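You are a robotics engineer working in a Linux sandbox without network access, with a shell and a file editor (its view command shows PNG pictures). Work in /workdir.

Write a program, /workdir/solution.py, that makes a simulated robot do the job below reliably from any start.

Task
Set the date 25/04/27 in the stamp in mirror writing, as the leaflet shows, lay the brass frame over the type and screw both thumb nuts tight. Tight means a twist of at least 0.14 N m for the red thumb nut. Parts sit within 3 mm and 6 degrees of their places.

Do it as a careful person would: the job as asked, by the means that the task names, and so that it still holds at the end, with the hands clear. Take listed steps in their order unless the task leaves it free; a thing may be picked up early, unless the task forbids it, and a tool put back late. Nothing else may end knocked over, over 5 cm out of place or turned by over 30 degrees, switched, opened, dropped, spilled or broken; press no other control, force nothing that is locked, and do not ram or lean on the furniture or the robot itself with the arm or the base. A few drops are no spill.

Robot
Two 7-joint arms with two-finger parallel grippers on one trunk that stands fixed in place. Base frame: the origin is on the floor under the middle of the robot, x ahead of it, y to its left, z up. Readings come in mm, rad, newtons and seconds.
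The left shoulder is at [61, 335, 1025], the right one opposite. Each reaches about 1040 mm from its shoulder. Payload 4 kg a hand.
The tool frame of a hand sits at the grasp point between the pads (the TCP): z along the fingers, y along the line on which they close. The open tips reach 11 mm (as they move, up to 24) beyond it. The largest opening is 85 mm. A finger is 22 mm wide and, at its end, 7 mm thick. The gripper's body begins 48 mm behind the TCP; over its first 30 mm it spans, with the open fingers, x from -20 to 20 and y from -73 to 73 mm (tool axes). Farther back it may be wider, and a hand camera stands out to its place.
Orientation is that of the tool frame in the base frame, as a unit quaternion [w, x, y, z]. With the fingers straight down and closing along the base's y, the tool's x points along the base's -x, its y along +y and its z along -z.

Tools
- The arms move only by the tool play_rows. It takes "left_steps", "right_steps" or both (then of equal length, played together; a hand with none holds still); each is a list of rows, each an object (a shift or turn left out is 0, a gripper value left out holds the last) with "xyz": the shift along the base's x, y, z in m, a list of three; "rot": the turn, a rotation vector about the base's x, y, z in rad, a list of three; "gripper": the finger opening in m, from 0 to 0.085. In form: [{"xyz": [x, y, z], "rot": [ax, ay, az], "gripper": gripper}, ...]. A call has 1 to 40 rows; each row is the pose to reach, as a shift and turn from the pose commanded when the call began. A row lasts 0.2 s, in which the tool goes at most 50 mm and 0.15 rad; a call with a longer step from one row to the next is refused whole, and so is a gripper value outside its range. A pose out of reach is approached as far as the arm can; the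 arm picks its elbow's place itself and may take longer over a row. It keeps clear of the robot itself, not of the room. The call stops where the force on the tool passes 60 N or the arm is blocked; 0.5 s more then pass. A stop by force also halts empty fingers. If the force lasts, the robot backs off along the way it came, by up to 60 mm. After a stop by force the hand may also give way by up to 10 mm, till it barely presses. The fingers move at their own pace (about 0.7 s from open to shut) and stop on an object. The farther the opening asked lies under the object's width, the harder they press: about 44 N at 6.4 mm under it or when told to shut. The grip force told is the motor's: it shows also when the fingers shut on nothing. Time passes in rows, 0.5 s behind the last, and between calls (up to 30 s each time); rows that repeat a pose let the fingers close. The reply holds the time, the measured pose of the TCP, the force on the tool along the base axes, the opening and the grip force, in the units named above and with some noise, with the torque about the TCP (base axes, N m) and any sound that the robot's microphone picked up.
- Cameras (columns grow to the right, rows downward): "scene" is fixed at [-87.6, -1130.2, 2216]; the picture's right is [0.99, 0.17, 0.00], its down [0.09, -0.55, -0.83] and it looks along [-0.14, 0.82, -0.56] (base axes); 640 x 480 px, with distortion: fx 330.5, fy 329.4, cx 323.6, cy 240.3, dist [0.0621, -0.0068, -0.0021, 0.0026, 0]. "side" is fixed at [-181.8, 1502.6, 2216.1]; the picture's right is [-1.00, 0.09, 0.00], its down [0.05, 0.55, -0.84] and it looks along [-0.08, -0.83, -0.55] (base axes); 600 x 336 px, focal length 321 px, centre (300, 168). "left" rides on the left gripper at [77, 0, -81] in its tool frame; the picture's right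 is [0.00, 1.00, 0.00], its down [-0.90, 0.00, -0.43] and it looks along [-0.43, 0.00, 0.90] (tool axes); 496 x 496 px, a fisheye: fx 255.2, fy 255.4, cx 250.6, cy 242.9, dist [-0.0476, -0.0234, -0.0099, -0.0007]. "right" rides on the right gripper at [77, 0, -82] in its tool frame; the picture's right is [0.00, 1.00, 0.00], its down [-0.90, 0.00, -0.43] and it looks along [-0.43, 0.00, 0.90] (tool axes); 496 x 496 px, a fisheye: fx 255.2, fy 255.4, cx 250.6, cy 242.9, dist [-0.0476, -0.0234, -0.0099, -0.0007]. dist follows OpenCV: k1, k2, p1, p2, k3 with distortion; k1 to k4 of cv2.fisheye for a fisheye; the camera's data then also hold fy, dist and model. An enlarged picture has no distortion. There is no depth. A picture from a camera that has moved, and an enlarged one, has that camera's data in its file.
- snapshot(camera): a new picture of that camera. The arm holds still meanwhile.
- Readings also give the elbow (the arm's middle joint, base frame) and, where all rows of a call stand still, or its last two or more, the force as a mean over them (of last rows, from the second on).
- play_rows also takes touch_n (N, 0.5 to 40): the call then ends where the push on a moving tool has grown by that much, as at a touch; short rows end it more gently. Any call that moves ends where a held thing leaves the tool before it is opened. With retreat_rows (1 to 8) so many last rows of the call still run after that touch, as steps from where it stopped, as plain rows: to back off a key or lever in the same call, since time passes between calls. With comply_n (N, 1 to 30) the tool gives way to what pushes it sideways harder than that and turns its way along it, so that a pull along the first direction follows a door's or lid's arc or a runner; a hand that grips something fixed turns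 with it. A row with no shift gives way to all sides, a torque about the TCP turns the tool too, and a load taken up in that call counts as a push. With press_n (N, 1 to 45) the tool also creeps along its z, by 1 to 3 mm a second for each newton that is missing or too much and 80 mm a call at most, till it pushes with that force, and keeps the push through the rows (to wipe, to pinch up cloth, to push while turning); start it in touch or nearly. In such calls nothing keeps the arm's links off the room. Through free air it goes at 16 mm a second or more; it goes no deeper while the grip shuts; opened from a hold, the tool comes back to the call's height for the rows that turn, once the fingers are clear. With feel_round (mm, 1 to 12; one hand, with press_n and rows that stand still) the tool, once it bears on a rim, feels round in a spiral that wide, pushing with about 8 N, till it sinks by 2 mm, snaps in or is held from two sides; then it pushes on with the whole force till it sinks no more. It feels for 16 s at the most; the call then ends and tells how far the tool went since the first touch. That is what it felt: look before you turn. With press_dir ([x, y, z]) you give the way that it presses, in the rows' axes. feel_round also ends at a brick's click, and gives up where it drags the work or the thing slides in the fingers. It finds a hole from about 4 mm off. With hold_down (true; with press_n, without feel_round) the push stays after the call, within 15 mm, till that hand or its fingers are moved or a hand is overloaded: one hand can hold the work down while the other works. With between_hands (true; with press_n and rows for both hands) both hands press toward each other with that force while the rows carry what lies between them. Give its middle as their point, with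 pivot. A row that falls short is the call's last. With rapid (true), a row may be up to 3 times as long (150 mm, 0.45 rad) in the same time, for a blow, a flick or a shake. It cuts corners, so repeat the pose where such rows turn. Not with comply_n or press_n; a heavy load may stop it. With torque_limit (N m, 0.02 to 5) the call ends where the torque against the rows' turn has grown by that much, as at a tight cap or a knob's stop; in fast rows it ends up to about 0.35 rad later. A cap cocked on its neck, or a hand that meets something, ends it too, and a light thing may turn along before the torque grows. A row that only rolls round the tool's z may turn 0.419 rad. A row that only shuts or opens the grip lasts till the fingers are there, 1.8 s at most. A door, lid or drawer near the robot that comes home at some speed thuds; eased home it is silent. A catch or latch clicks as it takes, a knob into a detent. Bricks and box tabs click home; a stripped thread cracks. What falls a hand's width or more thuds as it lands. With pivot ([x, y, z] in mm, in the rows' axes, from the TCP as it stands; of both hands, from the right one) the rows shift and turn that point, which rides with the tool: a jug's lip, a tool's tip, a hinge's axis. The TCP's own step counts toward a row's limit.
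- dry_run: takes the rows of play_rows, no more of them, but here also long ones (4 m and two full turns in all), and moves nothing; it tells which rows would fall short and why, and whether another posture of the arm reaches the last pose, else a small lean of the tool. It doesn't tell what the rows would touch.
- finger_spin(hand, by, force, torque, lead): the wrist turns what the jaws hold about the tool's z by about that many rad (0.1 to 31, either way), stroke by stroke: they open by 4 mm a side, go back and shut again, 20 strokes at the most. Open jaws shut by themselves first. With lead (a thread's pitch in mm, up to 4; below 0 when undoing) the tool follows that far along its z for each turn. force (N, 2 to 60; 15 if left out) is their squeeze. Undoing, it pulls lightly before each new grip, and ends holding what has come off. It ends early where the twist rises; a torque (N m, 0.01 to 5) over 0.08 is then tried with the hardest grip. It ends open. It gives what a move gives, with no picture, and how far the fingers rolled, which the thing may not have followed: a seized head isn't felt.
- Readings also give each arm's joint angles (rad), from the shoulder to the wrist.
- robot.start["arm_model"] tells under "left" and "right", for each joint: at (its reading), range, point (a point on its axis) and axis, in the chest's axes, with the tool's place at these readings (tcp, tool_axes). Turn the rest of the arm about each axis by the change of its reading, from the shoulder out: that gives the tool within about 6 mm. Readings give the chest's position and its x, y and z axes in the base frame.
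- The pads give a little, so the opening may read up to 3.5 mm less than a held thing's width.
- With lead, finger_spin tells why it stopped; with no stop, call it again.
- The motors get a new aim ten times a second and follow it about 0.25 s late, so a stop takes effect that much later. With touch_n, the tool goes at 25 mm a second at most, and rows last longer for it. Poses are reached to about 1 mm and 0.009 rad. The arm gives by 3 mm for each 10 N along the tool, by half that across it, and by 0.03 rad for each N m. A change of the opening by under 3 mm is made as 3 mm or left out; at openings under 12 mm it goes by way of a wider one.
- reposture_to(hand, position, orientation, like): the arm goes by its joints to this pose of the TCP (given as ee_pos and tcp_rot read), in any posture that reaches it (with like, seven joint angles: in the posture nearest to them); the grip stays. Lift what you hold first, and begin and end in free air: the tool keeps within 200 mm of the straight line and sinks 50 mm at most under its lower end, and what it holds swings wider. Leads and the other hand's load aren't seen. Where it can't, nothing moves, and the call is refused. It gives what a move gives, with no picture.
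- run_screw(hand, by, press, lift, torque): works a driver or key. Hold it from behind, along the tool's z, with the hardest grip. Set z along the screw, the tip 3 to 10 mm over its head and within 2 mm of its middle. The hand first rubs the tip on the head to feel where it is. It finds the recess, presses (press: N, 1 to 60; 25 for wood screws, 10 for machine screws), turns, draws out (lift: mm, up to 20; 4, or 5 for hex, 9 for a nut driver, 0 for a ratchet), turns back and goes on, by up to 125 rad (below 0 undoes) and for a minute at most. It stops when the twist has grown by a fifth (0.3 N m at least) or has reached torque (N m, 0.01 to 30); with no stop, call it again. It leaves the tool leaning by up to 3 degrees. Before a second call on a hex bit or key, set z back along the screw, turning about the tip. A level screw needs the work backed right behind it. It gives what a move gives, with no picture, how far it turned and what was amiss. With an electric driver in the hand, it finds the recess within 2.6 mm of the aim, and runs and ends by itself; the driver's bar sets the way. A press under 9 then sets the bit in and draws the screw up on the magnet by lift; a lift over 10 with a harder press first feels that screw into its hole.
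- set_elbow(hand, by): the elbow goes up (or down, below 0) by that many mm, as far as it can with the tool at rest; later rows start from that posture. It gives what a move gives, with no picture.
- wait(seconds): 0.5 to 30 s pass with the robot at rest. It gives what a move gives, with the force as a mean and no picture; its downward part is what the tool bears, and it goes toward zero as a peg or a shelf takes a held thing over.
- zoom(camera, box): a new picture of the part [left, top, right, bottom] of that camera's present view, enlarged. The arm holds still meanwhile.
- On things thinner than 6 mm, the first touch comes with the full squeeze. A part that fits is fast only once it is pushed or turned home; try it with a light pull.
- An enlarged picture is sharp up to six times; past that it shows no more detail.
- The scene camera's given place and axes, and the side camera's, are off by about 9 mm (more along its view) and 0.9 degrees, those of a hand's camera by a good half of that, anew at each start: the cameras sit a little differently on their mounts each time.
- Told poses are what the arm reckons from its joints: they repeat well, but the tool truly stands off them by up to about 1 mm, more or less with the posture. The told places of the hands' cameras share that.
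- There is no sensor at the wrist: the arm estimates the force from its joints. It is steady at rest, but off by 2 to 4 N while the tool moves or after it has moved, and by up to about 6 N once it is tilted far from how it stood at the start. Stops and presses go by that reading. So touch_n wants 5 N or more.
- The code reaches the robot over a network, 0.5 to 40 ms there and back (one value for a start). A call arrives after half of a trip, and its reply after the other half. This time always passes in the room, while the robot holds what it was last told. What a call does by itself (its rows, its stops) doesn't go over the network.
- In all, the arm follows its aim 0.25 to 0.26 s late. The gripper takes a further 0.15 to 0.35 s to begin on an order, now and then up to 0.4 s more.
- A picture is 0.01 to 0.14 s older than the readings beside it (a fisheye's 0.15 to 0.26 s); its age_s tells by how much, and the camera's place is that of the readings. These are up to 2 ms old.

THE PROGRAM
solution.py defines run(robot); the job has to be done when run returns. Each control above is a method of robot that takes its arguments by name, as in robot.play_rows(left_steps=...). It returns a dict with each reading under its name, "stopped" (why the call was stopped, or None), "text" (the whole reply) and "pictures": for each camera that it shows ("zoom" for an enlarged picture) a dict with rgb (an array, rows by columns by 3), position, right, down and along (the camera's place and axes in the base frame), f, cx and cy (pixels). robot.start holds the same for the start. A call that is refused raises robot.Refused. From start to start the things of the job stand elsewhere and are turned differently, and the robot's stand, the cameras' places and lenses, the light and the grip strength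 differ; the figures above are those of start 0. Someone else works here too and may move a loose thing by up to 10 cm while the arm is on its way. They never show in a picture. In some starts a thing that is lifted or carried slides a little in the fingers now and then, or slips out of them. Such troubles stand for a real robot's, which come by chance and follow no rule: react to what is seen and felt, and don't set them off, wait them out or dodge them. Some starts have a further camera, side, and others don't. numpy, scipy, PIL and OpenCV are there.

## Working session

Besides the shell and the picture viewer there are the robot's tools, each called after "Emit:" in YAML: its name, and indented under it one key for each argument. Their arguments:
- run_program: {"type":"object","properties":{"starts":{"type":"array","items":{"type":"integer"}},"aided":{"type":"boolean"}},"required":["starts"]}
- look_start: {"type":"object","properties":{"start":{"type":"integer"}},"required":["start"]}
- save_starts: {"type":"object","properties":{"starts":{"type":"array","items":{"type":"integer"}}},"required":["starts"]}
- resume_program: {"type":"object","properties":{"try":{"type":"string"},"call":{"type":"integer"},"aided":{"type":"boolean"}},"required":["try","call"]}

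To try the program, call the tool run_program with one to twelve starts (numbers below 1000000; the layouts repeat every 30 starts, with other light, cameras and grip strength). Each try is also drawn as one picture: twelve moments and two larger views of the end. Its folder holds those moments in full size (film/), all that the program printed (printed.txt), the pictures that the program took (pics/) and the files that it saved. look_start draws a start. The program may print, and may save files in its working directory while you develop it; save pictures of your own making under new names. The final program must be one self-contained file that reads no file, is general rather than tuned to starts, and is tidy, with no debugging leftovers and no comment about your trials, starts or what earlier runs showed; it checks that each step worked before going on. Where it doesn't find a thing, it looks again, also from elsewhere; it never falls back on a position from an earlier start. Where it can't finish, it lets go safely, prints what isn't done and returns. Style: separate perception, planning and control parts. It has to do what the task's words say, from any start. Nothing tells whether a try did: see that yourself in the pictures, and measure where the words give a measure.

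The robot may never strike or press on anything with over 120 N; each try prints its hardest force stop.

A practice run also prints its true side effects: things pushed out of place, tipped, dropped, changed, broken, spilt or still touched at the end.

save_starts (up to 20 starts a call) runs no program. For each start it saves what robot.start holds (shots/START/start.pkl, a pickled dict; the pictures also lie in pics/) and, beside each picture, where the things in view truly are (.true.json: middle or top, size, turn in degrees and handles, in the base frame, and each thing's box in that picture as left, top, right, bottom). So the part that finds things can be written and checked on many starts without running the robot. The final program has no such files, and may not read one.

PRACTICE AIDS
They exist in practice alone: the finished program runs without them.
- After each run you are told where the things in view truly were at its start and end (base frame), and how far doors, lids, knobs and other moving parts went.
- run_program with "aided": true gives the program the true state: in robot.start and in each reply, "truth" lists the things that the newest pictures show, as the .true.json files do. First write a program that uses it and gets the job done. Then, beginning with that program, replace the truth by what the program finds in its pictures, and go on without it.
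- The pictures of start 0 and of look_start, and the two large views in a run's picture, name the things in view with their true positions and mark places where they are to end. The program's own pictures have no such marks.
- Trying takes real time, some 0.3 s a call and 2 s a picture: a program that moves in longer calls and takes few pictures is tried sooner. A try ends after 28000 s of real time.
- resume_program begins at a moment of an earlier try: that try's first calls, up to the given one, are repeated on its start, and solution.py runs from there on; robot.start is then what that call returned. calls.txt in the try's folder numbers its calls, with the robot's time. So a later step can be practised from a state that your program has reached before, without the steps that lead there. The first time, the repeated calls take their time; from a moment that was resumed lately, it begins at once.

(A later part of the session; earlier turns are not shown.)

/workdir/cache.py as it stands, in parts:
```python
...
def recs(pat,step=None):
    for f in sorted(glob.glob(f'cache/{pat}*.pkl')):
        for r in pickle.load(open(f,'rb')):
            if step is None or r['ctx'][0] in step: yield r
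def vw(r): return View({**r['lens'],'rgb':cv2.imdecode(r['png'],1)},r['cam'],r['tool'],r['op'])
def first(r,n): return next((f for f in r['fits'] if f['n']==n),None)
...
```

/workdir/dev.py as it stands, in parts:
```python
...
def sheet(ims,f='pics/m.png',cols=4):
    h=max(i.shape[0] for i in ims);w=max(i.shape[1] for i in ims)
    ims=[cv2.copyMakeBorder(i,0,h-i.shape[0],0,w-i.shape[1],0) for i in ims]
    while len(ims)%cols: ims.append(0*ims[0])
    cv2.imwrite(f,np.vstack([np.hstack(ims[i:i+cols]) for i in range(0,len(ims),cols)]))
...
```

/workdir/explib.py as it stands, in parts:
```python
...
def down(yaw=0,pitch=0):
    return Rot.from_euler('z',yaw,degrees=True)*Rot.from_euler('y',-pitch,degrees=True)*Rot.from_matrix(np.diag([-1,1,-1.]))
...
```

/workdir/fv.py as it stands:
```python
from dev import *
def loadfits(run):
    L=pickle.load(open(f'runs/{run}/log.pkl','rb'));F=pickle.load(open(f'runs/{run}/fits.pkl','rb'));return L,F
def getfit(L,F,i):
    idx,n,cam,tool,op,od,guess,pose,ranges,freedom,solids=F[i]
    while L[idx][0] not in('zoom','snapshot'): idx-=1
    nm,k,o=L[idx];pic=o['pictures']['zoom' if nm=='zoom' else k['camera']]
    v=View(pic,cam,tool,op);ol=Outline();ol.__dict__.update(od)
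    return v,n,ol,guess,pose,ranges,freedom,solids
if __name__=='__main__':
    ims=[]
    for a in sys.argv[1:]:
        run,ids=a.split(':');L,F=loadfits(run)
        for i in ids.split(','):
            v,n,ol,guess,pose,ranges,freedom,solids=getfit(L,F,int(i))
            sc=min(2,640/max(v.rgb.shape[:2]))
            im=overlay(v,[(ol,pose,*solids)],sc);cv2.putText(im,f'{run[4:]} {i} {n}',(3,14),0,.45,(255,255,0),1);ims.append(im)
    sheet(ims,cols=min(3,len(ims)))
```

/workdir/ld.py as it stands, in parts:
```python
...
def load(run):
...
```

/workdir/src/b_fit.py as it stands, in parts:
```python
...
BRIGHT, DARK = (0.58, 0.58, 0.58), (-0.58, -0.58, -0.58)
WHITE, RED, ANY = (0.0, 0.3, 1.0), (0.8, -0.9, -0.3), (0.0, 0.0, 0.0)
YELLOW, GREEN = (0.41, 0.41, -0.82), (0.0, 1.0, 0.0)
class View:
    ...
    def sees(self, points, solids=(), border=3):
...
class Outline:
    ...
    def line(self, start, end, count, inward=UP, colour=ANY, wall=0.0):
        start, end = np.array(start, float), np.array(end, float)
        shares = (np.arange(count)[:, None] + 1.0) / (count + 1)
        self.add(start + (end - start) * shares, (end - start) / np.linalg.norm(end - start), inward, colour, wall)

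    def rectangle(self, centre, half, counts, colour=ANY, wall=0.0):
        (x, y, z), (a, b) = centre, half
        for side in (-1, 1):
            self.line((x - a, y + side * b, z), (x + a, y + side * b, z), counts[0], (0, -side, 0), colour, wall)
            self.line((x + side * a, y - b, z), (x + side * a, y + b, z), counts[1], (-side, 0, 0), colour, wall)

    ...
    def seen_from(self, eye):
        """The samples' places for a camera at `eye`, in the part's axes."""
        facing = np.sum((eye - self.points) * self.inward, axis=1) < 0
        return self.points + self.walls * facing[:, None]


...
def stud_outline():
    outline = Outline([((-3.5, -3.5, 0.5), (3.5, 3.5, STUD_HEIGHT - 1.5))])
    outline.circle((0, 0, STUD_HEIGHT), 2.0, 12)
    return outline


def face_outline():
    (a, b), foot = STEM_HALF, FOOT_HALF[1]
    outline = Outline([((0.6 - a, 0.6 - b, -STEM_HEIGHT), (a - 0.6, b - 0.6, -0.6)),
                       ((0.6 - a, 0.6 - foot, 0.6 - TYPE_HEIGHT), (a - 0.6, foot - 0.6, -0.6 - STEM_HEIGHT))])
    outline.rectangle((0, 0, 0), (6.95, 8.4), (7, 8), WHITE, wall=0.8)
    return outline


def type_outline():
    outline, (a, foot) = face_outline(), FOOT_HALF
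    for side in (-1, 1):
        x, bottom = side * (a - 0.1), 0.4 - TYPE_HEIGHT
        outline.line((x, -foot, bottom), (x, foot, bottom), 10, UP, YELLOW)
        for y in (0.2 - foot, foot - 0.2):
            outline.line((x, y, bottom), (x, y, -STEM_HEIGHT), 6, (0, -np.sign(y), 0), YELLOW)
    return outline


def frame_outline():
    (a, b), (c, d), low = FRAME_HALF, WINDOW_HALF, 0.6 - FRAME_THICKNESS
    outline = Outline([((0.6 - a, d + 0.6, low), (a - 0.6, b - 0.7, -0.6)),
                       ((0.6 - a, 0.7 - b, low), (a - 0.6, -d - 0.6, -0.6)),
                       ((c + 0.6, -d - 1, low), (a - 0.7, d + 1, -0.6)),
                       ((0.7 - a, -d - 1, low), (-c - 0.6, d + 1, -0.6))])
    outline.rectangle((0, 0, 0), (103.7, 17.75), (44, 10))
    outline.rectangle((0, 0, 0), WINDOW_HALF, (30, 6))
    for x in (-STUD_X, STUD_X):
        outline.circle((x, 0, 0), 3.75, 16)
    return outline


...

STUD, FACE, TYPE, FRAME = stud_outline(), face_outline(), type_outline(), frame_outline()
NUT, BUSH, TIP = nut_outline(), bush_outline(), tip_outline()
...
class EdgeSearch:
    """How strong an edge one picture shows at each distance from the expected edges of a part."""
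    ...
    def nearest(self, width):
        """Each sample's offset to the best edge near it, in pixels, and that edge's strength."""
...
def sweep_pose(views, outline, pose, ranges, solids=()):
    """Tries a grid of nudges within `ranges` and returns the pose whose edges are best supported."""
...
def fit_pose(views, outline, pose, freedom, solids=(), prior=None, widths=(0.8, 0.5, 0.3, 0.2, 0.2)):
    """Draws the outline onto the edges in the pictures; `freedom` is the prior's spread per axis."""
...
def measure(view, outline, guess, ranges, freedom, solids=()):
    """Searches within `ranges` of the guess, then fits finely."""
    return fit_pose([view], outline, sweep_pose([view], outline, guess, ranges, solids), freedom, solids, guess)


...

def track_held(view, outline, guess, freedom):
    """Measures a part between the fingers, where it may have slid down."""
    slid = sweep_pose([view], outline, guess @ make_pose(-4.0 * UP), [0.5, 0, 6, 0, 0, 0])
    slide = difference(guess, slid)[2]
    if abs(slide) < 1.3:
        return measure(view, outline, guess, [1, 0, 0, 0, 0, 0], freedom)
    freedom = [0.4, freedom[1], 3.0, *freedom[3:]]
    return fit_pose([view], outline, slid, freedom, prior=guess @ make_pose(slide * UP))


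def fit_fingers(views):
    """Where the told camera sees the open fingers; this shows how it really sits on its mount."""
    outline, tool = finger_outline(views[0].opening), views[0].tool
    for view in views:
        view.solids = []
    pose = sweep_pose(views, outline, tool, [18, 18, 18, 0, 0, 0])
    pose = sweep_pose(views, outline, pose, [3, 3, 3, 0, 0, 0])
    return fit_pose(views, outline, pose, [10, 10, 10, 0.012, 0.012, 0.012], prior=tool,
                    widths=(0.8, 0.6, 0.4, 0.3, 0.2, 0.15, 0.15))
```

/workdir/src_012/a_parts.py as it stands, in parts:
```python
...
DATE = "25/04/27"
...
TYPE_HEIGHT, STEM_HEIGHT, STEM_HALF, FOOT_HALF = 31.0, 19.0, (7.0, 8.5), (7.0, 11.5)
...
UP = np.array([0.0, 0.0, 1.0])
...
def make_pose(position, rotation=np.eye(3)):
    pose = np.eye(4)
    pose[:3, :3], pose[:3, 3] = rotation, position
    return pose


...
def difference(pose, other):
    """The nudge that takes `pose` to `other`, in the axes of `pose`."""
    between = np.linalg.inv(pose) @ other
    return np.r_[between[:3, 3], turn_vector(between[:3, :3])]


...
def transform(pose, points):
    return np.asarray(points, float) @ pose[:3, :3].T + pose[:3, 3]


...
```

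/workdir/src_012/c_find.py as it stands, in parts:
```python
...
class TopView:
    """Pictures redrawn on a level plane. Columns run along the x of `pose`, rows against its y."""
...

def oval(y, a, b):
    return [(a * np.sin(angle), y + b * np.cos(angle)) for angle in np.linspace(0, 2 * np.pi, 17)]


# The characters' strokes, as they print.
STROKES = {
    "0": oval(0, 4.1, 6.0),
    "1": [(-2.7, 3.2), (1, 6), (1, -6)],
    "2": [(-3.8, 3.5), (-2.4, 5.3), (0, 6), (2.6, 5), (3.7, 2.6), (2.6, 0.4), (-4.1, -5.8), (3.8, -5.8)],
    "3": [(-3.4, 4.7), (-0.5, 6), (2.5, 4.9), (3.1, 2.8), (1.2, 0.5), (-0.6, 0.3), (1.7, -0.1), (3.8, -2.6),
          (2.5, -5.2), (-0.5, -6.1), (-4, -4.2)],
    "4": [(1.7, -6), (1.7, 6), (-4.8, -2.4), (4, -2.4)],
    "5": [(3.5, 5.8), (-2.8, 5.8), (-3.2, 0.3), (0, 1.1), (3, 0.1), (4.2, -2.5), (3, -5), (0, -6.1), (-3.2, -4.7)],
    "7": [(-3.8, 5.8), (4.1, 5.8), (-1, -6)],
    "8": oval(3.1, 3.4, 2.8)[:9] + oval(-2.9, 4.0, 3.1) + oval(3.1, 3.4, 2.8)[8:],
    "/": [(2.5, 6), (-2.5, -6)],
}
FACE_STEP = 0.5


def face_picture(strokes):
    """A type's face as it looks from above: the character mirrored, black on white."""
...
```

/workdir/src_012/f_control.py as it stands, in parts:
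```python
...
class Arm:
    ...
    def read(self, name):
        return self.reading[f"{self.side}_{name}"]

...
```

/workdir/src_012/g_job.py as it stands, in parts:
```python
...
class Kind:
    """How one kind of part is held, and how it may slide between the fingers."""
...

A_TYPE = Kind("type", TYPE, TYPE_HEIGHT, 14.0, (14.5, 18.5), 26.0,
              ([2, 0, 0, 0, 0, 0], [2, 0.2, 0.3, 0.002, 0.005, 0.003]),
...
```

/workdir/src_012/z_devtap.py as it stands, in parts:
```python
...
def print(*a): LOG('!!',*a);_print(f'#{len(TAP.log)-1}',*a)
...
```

View /workdir/pics/m.png

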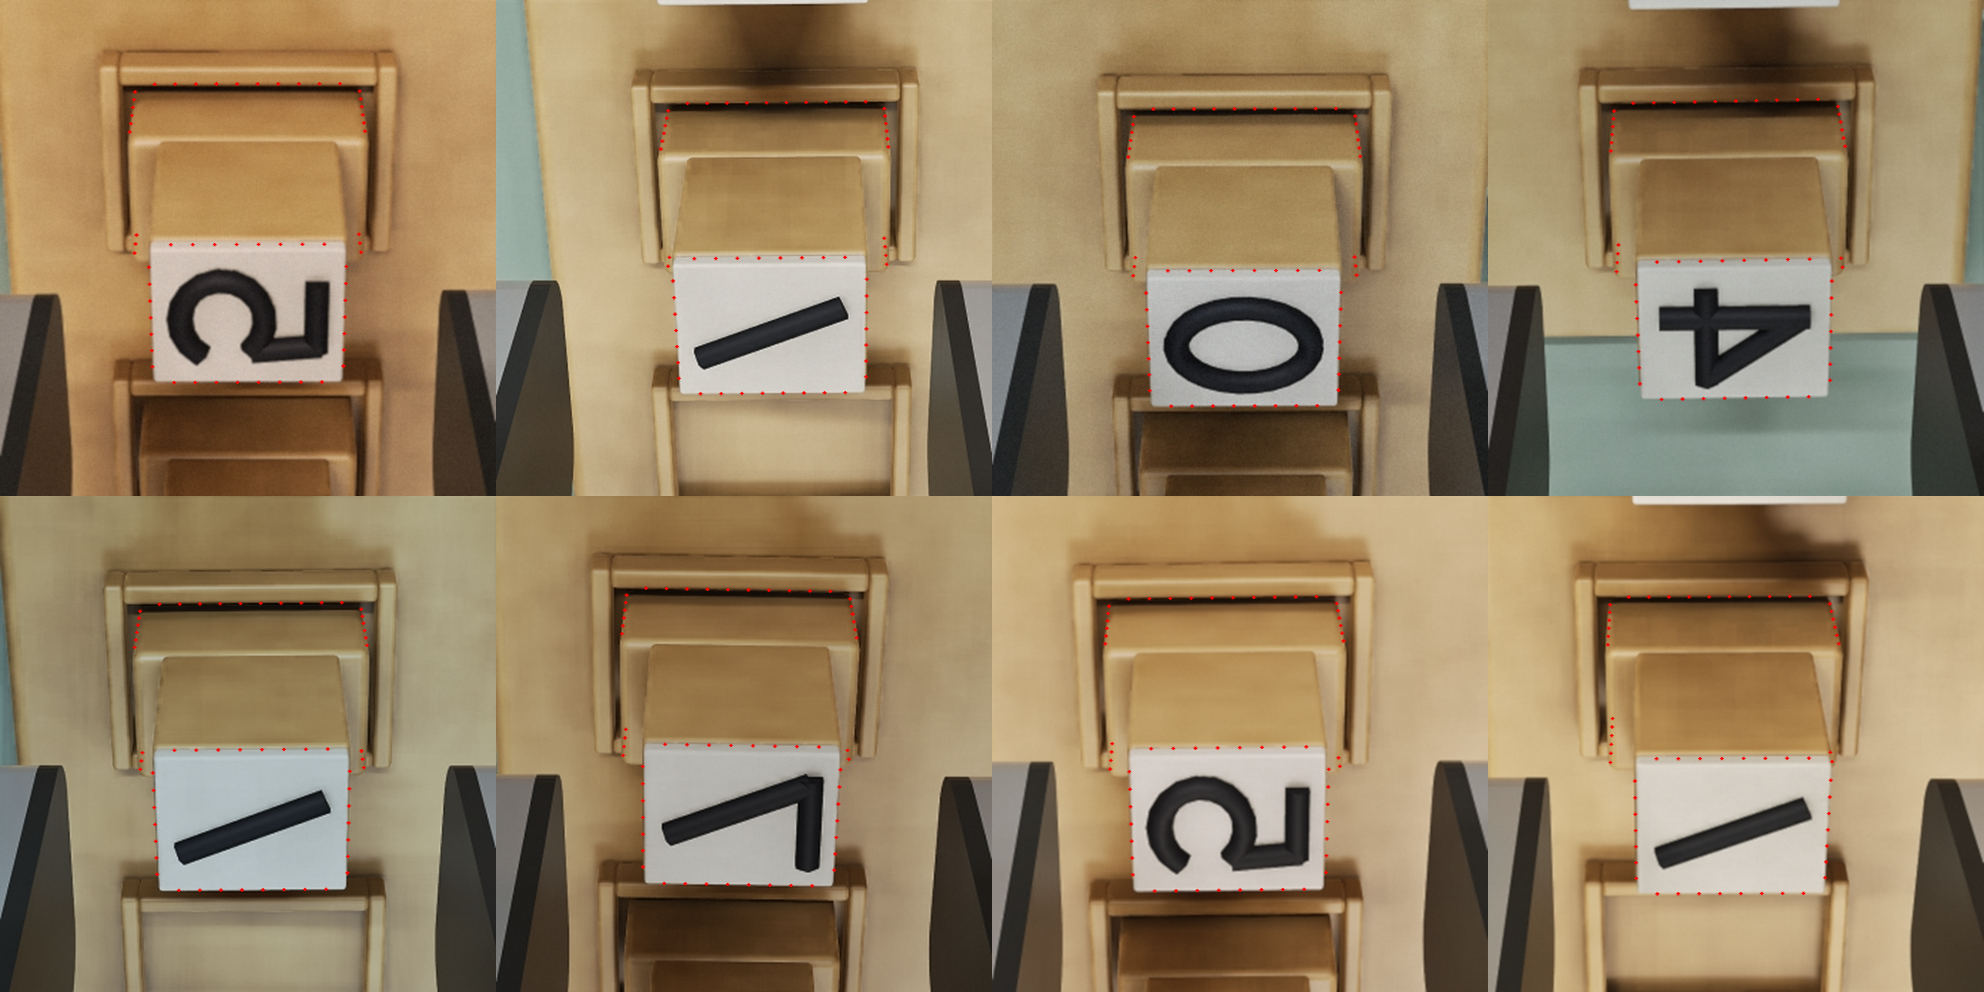

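```bash
cd /workdir && cat > t21.py <<'E'
from cache import *
S=pickle.load(open('cache/types.pk','rb'));A={};res={}
for ch,a,b in S:
    v=vw(a);f=measure(v,FACE,first(a,'TYPE')['pose'],[1,1,0,0,0,0],[3,3,0.01,0,0,.1])
    e=EdgeSearch(v,FACE,f.pose,1.0,());off,w=e.nearest(np.full(e.count,.4*e.scale))
    if e.count==len(FACE.points):
        for d,o in zip(FACE.inward,off): res.setdefault(tuple(d),[]).append(o/e.scale)
    g=TopView([v],f.pose,(8,9),0.1).rgb.mean(axis=2);lo,hi=np.percentile(g,[3,75]);A.setdefault(ch,[]).append(((g-lo)/(hi-lo)).clip(0,1))
for k,x in res.items(): print(k,np.percentile(x,[10,50,90]).round(2))
G={k:np.mean(x,axis=0) for k,x in A.items()};pickle.dump(G,open('cache/glyph.pk','wb'))
ims=[]
for k,g in G.items():
    im=cv2.cvtColor(cv2.resize((g*255).astype(np.uint8),None,fx=2,fy=2),8)
    cv2.polylines(im,[np.rint((np.array(STROKES[k])*-10+[80,90])*2+.5).astype(np.int32)],False,(0,0,255),1);ims.append(im);print(k,len(A[k]))
sheet(ims,cols=6)
E
python3 t21.py
```

```text
(np.float64(0.0), np.float64(1.0), np.float64(0.0)) [0.03 0.08 0.17]
(np.float64(1.0), np.float64(0.0), np.float64(0.0)) [-0.13 -0.05 -0.  ]
(np.float64(0.0), np.float64(-1.0), np.float64(0.0)) [0.03 0.12 0.24]
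(np.float64(-1.0), np.float64(0.0), np.float64(0.0)) [-0.05 -0.03  0.  ]
5 12
/ 22
0 12
4 11
2 10
7 9
```

View /workdir/pics/m.png

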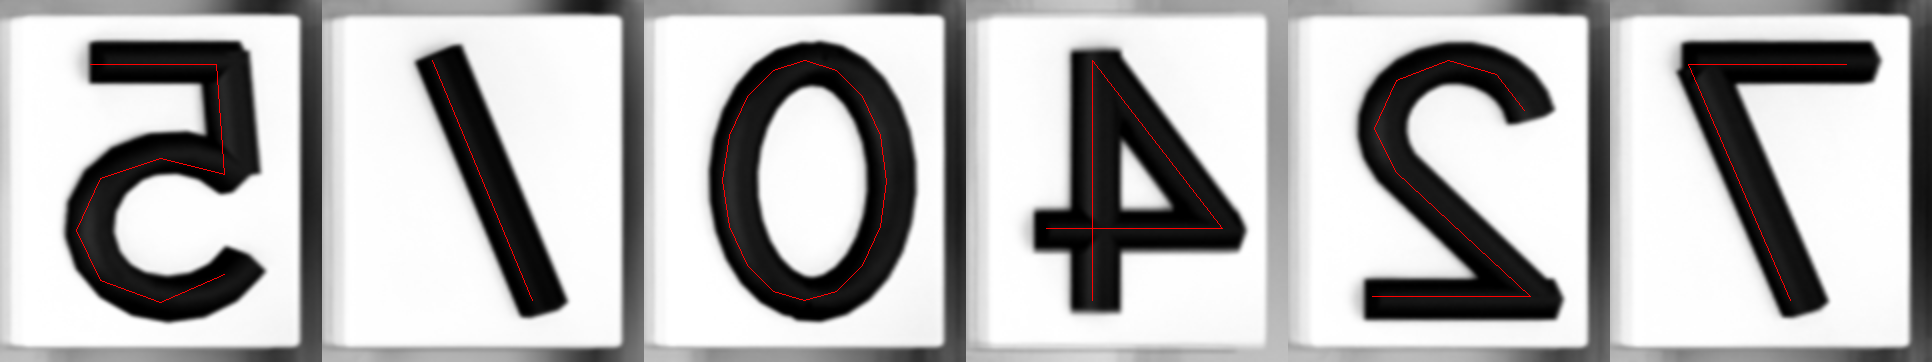

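```bash
cd /workdir && cat > t22.py <<'E'
from dev import *
from scipy.optimize import least_squares
G=pickle.load(open('cache/glyph.pk','rb'))
X,Y=np.meshgrid((np.arange(161)-80)*.1,(90-np.arange(181))*.1);P=np.stack([-(X-0.4),-Y*-1],-1)   # print coordinates
def render(V):
    V=np.array(V,float)/[1.2,1];Q=P/[1.2,1];d=np.full(X.shape,9.)
    for i,(a,b) in enumerate(zip(V,V[1:])):
        L=np.linalg.norm(b-a);t=((Q-a)@(b-a))/L;n=np.linalg.norm(Q-a-t.clip(0,L)[...,None]*(b-a)/L,axis=-1)
        if i==0 and not np.allclose(V[0],V[-1]): n=np.maximum(n,1-t)
        if i==len(V)-2 and not np.allclose(V[0],V[-1]): n=np.maximum(n,1+t-L)
        d=np.minimum(d,n)
    return 1/(1+np.exp(-(d-1.02)/.08))
I={'2':[(-3.8,3.5),(-2.6,5.2),(-0.5,5.9),(1.6,5.6),(3.2,4.3),(3.6,2.4),(2.6,0.4),(-4.1,-5.9),(4.1,-5.9)],
'5':[(3.8,5.9),(-2.8,5.9),(-3.2,0.3),(-1,1.4),(1.4,1.2),(3.4,-0.3),(4,-2.5),(3.2,-4.7),(1,-6),(-1.6,-5.7),(-3.8,-4)],
'4':STROKES['4'],'7':STROKES['7'],'/':STROKES['/']}
m=(np.abs(X)<6.6)&(np.abs(Y)<7.8);ims=[]
for k,V in I.items():
    V=np.array(V,float)
    r=least_squares(lambda p:np.r_[(render(p.reshape(-1,2))-G[k])[m][::3],0.3*(p-V.ravel())],V.ravel(),diff_step=None,x_scale=.1)
    print(k,[tuple(map(float,q)) for q in r.x.reshape(-1,2).round(1)]);ims.append(np.abs(render(r.x.reshape(-1,2))-G[k]))
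r=least_squares(lambda p:(render(np.array(oval(p[0],p[1],p[2]))+[p[3],0])-G['0'])[m][::3],[0,4,6,0]);print(r.x)
sheet([cv2.cvtColor((i*255).astype(np.uint8),8) for i in ims],cols=5)
E
python3 t22.py
```

```text
2 [(-3.8, 3.1), (-2.8, 4.9), (-0.7, 6.0), (1.6, 5.7), (3.3, 4.4), (3.8, 2.5), (3.2, 0.8), (-4.0, -6.0), (4.7, -5.9)]
5 [(4.0, 5.9), (-2.9, 6.0), (-3.1, 0.5), (-0.6, 1.5), (1.7, 1.1), (3.5, -0.3), (4.1, -2.5), (3.2, -4.6), (1.1, -5.9), (-1.7, -5.8), (-4.0, -3.8)]
4 [(2.0, -6.5), (2.0, 5.8), (-4.3, -2.5), (5.1, -2.4)]
7 [(-4.8, 5.9), (4.0, 6.0), (-1.4, -6.6)]
/ [(2.7, 6.5), (-2.7, -6.6)]
[-0.01  3.99  5.99  0.03]
```

```bash
cd /workdir && python3 - <<'E'
pb,pc='src/b_fit.py','src/c_find.py';b=open(pb).read();c=open(pc).read()
i,j=c.index('def oval('),c.index('FACE_STEP = 0.5')
c=c[:i]+c[j:]
strokes='''def oval(y, a, b):
    return [(a * np.sin(angle), y + b * np.cos(angle)) for angle in np.linspace(0, 2 * np.pi, 17)]


# The characters' strokes, as they print.
STROKES = {
    "0": oval(0, 4.0, 6.0),
    "1": [(-2.7, 3.2), (1, 6), (1, -6)],
    "2": [(-3.8, 3.3), (-2.8, 4.9), (-0.7, 6), (1.6, 5.7), (3.3, 4.4), (3.8, 2.5), (3.2, 0.8), (-4, -6), (4, -6)],
    "3": [(-3.4, 4.7), (-0.5, 6), (2.5, 4.9), (3.1, 2.8), (1.2, 0.5), (-0.6, 0.3), (1.7, -0.1), (3.8, -2.6),
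          (2.5, -5.2), (-0.5, -6.1), (-4, -4.2)],
    "4": [(2, -6), (2, 5.8), (-4.3, -2.4), (4.5, -2.4)],
    "5": [(3.5, 6), (-2.9, 6), (-3.1, 0.5), (-0.6, 1.5), (1.7, 1.1), (3.5, -0.3), (4.1, -2.5), (3.2, -4.6),
          (1.1, -5.9), (-1.7, -5.8), (-3.7, -4.1)],
    "7": [(-4.2, 6), (4, 6), (-1.2, -6)],
    "8": oval(3.1, 3.4, 2.8)[:9] + oval(-2.9, 4.0, 3.1) + oval(3.1, 3.4, 2.8)[8:],
    "/": [(2.5, 6), (-2.5, -6)],
}


'''
i,j=b.index('def type_outline('),b.index('def frame_outline(')
b=b[:i]+strokes+'''def type_outline(character):
    """A type with its foot and its mirrored character, whose round strokes are seen slantwise along x."""
    outline, (a, foot) = face_outline(), FOOT_HALF
    for side in (-1, 1):
        x, bottom = side * (a - 0.1), 0.4 - TYPE_HEIGHT
        outline.line((x, -foot, bottom), (x, foot, bottom), 10, UP, YELLOW)
        for y in (0.2 - foot, foot - 0.2):
            outline.line((x, y, bottom), (x, y, -STEM_HEIGHT), 6, (0, -np.sign(y), 0), YELLOW)
    corners = np.array([(-x, y, 0.6) for x, y in STROKES[character]])
    for start, end in zip(corners, corners[1:]):
        length = np.linalg.norm(end - start)
        for across in np.cross([UP, -UP], end - start) / length:
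            edge = across * [1.45, 1, 0] / np.linalg.norm(across * [1.2, 1, 0])
            outline.line(start + edge, end + edge, max(1, int(length / 1.2) - 1), -across, DARK)
    return outline


'''+b[j:]
b=b.replace("STUD, FACE, TYPE, FRAME = stud_outline(), face_outline(), type_outline(), frame_outline()","STUD, FACE, FRAME = stud_outline(), face_outline(), frame_outline()")
b=b.replace("outline.rectangle((0, 0, 0), (6.95, 8.4), (7, 8), WHITE, wall=0.8)","outline.rectangle((0, 0, 0), (7.0, 8.3), (7, 8), WHITE, wall=0.8)")
open(pb,'w').write(b);open(pc,'w').write(c)
g=open('src/g_job.py').read().replace('Kind("type", TYPE,','Kind("type", FACE,');open('src/g_job.py','w').write(g)
E
cat > t23.py <<'E'
from cache import *
S=pickle.load(open('cache/types.pk','rb'));T={c:type_outline(c) for c in set(DATE)};res={};D=[]
for ch,a,b in S:
    v=vw(a);old=first(a,'TYPE')['pose'];f=measure(v,T[ch],old,[1,1,0,0,0,0],[3,3,0.01,0,0,.1]);dx=difference(old,f.pose)[0]
    w=vw(b);g=first(b,'TYPE')['guess']@make_pose([dx,0,0]);t=track_held(w,T[ch],g,[1,0.2,0.3,0.002,0.005,0.003]);d=difference(g,t.pose)
    D.append([dx,f.quality,d[0],d[2],t.quality,t.count])
    if abs(d[2])>.5 or t.quality<.7: print(a['run'],ch,d[:3],t.quality);continue
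    o=T[ch];e=EdgeSearch(w,o,t.pose,1.5,());off,st=e.nearest(np.full(e.count,.6*e.scale))
    loc=o.seen_from(transform(np.linalg.inv(t.pose),w.camera[:3,3]));seen=w.sees(transform(t.pose,loc),[(t.pose,o.boxes)])
    for p,i,x in zip(loc[seen],o.inward[seen],off):
        k=('glyph',ch,int(np.sign(round(i[0],1)))) if p[2]>0 else ('foot',)+tuple(map(int,i)) if p[2]<-5 else ('face',)+tuple(map(int,i))
        res.setdefault(k,[]).append(x/e.scale)
print(np.percentile(D,[0,10,50,90,100],axis=0))
for k in sorted(res,key=str): print(k,len(res[k]),np.percentile(res[k],[10,50,90]).round(2))
E
python3 t23.py
```

```text
012_start62 / [ 0.03  0.07 -0.9 ] 0.8269230769230769
012_start62 7 [ 0.18 -0.05 -1.29] 0.8548387096774194
012_start64 7 [ 0.36 -0.05 -1.43] 1.0
012_start70 5 [ 0.18  0.   -2.44] 0.96875
012_start77 2 [ 0.04  0.08 -1.04] 0.9117647058823529
[[-0.21  0.72 -0.78 -2.44  0.71 46.  ]
 [-0.1   0.74 -0.4  -0.32  0.81 50.  ]
 [-0.03  0.78 -0.06 -0.1   0.89 64.  ]
 [ 0.04  0.83  0.26  0.09  0.97 74.  ]
 [ 0.3   0.85  0.42  0.21  1.   90.  ]]
('face', -1, 0, 0) 560 [-1.17 -0.06  0.22]
('face', 0, -1, 0) 28 [0.14 0.21 0.29]
('face', 0, 1, 0) 14 [-0.61  0.29  0.36]
('face', 1, 0, 0) 568 [-0.33 -0.05 -0.  ]
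('foot', 0, -1, 0) 238 [-0.03  0.03  0.12]
('foot', 0, 0, 1) 710 [-0.31  0.03  0.19]
('foot', 0, 1, 0) 238 [-0.05  0.03  0.17]
('glyph', '/', -1) 189 [-0.08 -0.05  0.01]
('glyph', '/', 1) 189 [-0.1  -0.03  0.01]
('glyph', '0', -1) 192 [-0.11 -0.02  0.04]
('glyph', '0', 1) 192 [-0.12 -0.03  0.04]
('glyph', '2', -1) 117 [-0.09 -0.05  0.  ]
('glyph', '2', 0) 90 [-0.12  0.    0.1 ]
('glyph', '2', 1) 117 [-0.1  -0.02  0.11]
('glyph', '4', -1) 165 [-0.12 -0.05  0.06]
('glyph', '4', 0) 132 [-0.06  0.01  0.28]
('glyph', '4', 1) 165 [-0.11 -0.02  0.21]
('glyph', '5', -1) 110 [-0.15 -0.04  0.06]
('glyph', '5', 0) 110 [-0.14 -0.02  0.08]
('glyph', '5', 1) 110 [-0.11 -0.02  0.07]
('glyph', '7', -1) 63 [-0.1  -0.05  0.02]
('glyph', '7', 0) 70 [-0.05  0.    0.05]
('glyph', '7', 1) 63 [-0.07 -0.01  0.05]
```

```bash
cd /workdir && cat > t18.py <<'E'
from cache import *
rng=np.random.default_rng(0);fr=[1,0.2,0.3,0.002,0.005,0.003]
S=pickle.load(open('cache/types.pk','rb'));T={c:type_outline(c) for c in set(DATE)};res={}
for ch,a,b in S:
    v=vw(b);ol=T[ch];t=track_held(v,ol,first(b,'TYPE')['guess'],fr)
    for s in(0,1,1.5,2,3,4.5,8):
        g=t.pose@make_pose([rng.normal()*.25,0,s]);u=track_held(v,ol,g,fr);res.setdefault(s,[]).append([*difference(t.pose,u.pose)[[0,2]],u.quality])
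for k,a in res.items():
    a=np.array(a);print(k,len(a),'dx',np.percentile(a[:,0],[0,5,95,100]).round(2),'dz',np.percentile(a[:,1],[0,5,95,100]).round(2),'q',np.percentile(a[:,2],[0,5,50]).round(2))
E
python3 t18.py
```

```text
0 76 dx [-0.17 -0.12  0.17  0.26] dz [-0.33 -0.2   0.13  0.18] q [0.68 0.79 0.89]
1 76 dx [-0.94 -0.76  0.42  0.83] dz [-1.02 -0.55  0.89  0.99] q [0.69 0.77 0.89]
1.5 76 dx [-1.22 -1.07  0.39  0.8 ] dz [-0.97 -0.51  1.33  1.38] q [0.7  0.77 0.89]
2 76 dx [-1.48 -0.34  0.43  0.72] dz [-0.88 -0.52  0.42  1.78] q [0.73 0.8  0.89]
3 76 dx [-0.51 -0.25  0.55  0.58] dz [-0.76 -0.66  0.32  0.62] q [0.74 0.8  0.89]
4.5 76 dx [-0.53 -0.3   0.45  0.7 ] dz [-0.91 -0.54  0.36  0.56] q [0.71 0.79 0.9 ]
8 76 dx [-0.34 -0.28  0.49  0.62] dz [-0.76 -0.61  0.31  0.43] q [0.73 0.79 0.89]
```

```bash
cd /workdir && python3 - <<'E'
p='src/b_fit.py';s=open(p).read()
i,j=s.index('def track_held('),s.index('def fit_fingers(')
s=s[:i]+'''def track_held(view, outline, guess, freedom):
    """Measures a part between the fingers, where it may have slid down."""
    slid = sweep_pose([view], outline, guess @ make_pose(-4.0 * UP), [0, 0, 6, 0, 0, 0])
    if abs(difference(guess, slid)[2]) < 0.9:
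        return measure(view, outline, guess, [0.7, 0, 0, 0, 0, 0], freedom)
    return fit_pose([view], outline, slid, [0.15, freedom[1], 3.0, *freedom[3:]])


'''+s[j:];open(p,'w').write(s)
E
python3 t18.py; cat > t24.py <<'E'
from cache import *
rng=np.random.default_rng(0)
FR={'FRAME':(FRAME,[1,0.5,0.5,0.01,0.02,0.01]),'NUT':(NUT,[1,0.3,0.3,0,0,0])}
res={}
for r in recs('012',['align']):
    for n,(ol,fr) in FR.items():
        f=first(r,n)
        if not f: continue
        v=vw(r);t=track_held(v,ol,f['guess'],fr);d=difference(f['guess'],t.pose)
        if abs(d[2])>.6 or t.quality<.8 or abs(d[0])>.8: print(r['run'],f['i'],n,d[:3],np.degrees(d[4]).round(1),round(t.quality,2),t.count)
        for s in(0,1,2,3,4.5,8):
            g=t.pose@make_pose([rng.normal()*.3,0,s]);u=track_held(v,ol,g,fr);res.setdefault((n,s),[]).append([*difference(t.pose,u.pose)[[0,2]],u.quality])
for k,a in res.items():
    a=np.array(a);print(k,len(a),'dx',np.percentile(a[:,0],[0,5,95,100]).round(2),'dz',np.percentile(a[:,1],[0,5,95,100]).round(2),'q',np.percentile(a[:,2],[0,5,50]).round(2))
E
python3 t24.py
```

```text
0 76 dx [-0.72 -0.17  0.17  0.26] dz [-0.33 -0.2   0.18  0.85] q [0.7  0.79 0.89]
1 76 dx [-0.95 -0.76  0.34  0.55] dz [-0.74 -0.45  0.9   1.  ] q [0.67 0.78 0.89]
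1.5 76 dx [-1.06 -0.46  0.38  0.68] dz [-0.93 -0.49  0.58  1.38] q [0.69 0.75 0.88]
2 76 dx [-0.53 -0.33  0.32  0.44] dz [-0.52 -0.4   0.41  0.61] q [0.75 0.77 0.89]
3 76 dx [-0.69 -0.29  0.42  0.65] dz [-0.82 -0.5   0.36  0.82] q [0.72 0.76 0.89]
4.5 76 dx [-0.58 -0.37  0.36  0.52] dz [-0.68 -0.48  0.46  0.69] q [0.73 0.76 0.89]
8 76 dx [-0.5  -0.29  0.39  0.46] dz [-0.57 -0.5   0.34  0.57] q [0.74 0.76 0.88]
012_start70 90 NUT [0.02 0.01 0.85] 0.0 0.92 64
('FRAME', 0) 30 dx [-0.14 -0.04  0.08  0.22] dz [-0.21 -0.15  0.14  0.26] q [0.82 0.82 0.89]
('FRAME', 1) 30 dx [-0.2  -0.16  0.07  0.2 ] dz [-0.32 -0.27  0.73  0.84] q [0.79 0.8  0.9 ]
('FRAME', 2) 30 dx [-0.43 -0.23  0.55  0.6 ] dz [-0.66 -0.36  0.37  1.68] q [0.77 0.81 0.89]
('FRAME', 3) 30 dx [-0.53 -0.42  0.27  0.81] dz [-0.54 -0.38  0.29  0.38] q [0.77 0.83 0.88]
('FRAME', 4.5) 30 dx [-0.87 -0.54  0.3   0.56] dz [-0.4  -0.31  0.3   0.42] q [0.75 0.81 0.88]
('FRAME', 8) 30 dx [-0.35 -0.32  0.29  0.35] dz [-0.61 -0.59  0.29  0.63] q [0.81 0.83 0.87]
('NUT', 0) 16 dx [-0.72 -0.62  0.35  0.71] dz [-0.91 -0.46  0.76  0.88] q [0.88 0.9  0.97]
('NUT', 1) 16 dx [-0.51 -0.48  0.45  0.52] dz [-0.61 -0.49  0.6   0.69] q [0.91 0.91 0.97]
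('NUT', 2) 16 dx [-0.41 -0.31  0.26  0.54] dz [-0.69 -0.32  0.37  0.52] q [0.88 0.9  0.97]
('NUT', 3) 16 dx [-0.35 -0.32  0.39  0.41] dz [-0.52 -0.51  0.43  0.47] q [0.78 0.88 0.97]
('NUT', 4.5) 16 dx [-0.34 -0.33  0.25  0.36] dz [-0.42 -0.32  0.45  0.46] q [0.88 0.9  0.97]
('NUT', 8) 16 dx [-0.28 -0.21  0.41  0.48] dz [-0.57 -0.48  0.28  0.34] q [0.88 0.9  0.97]
```

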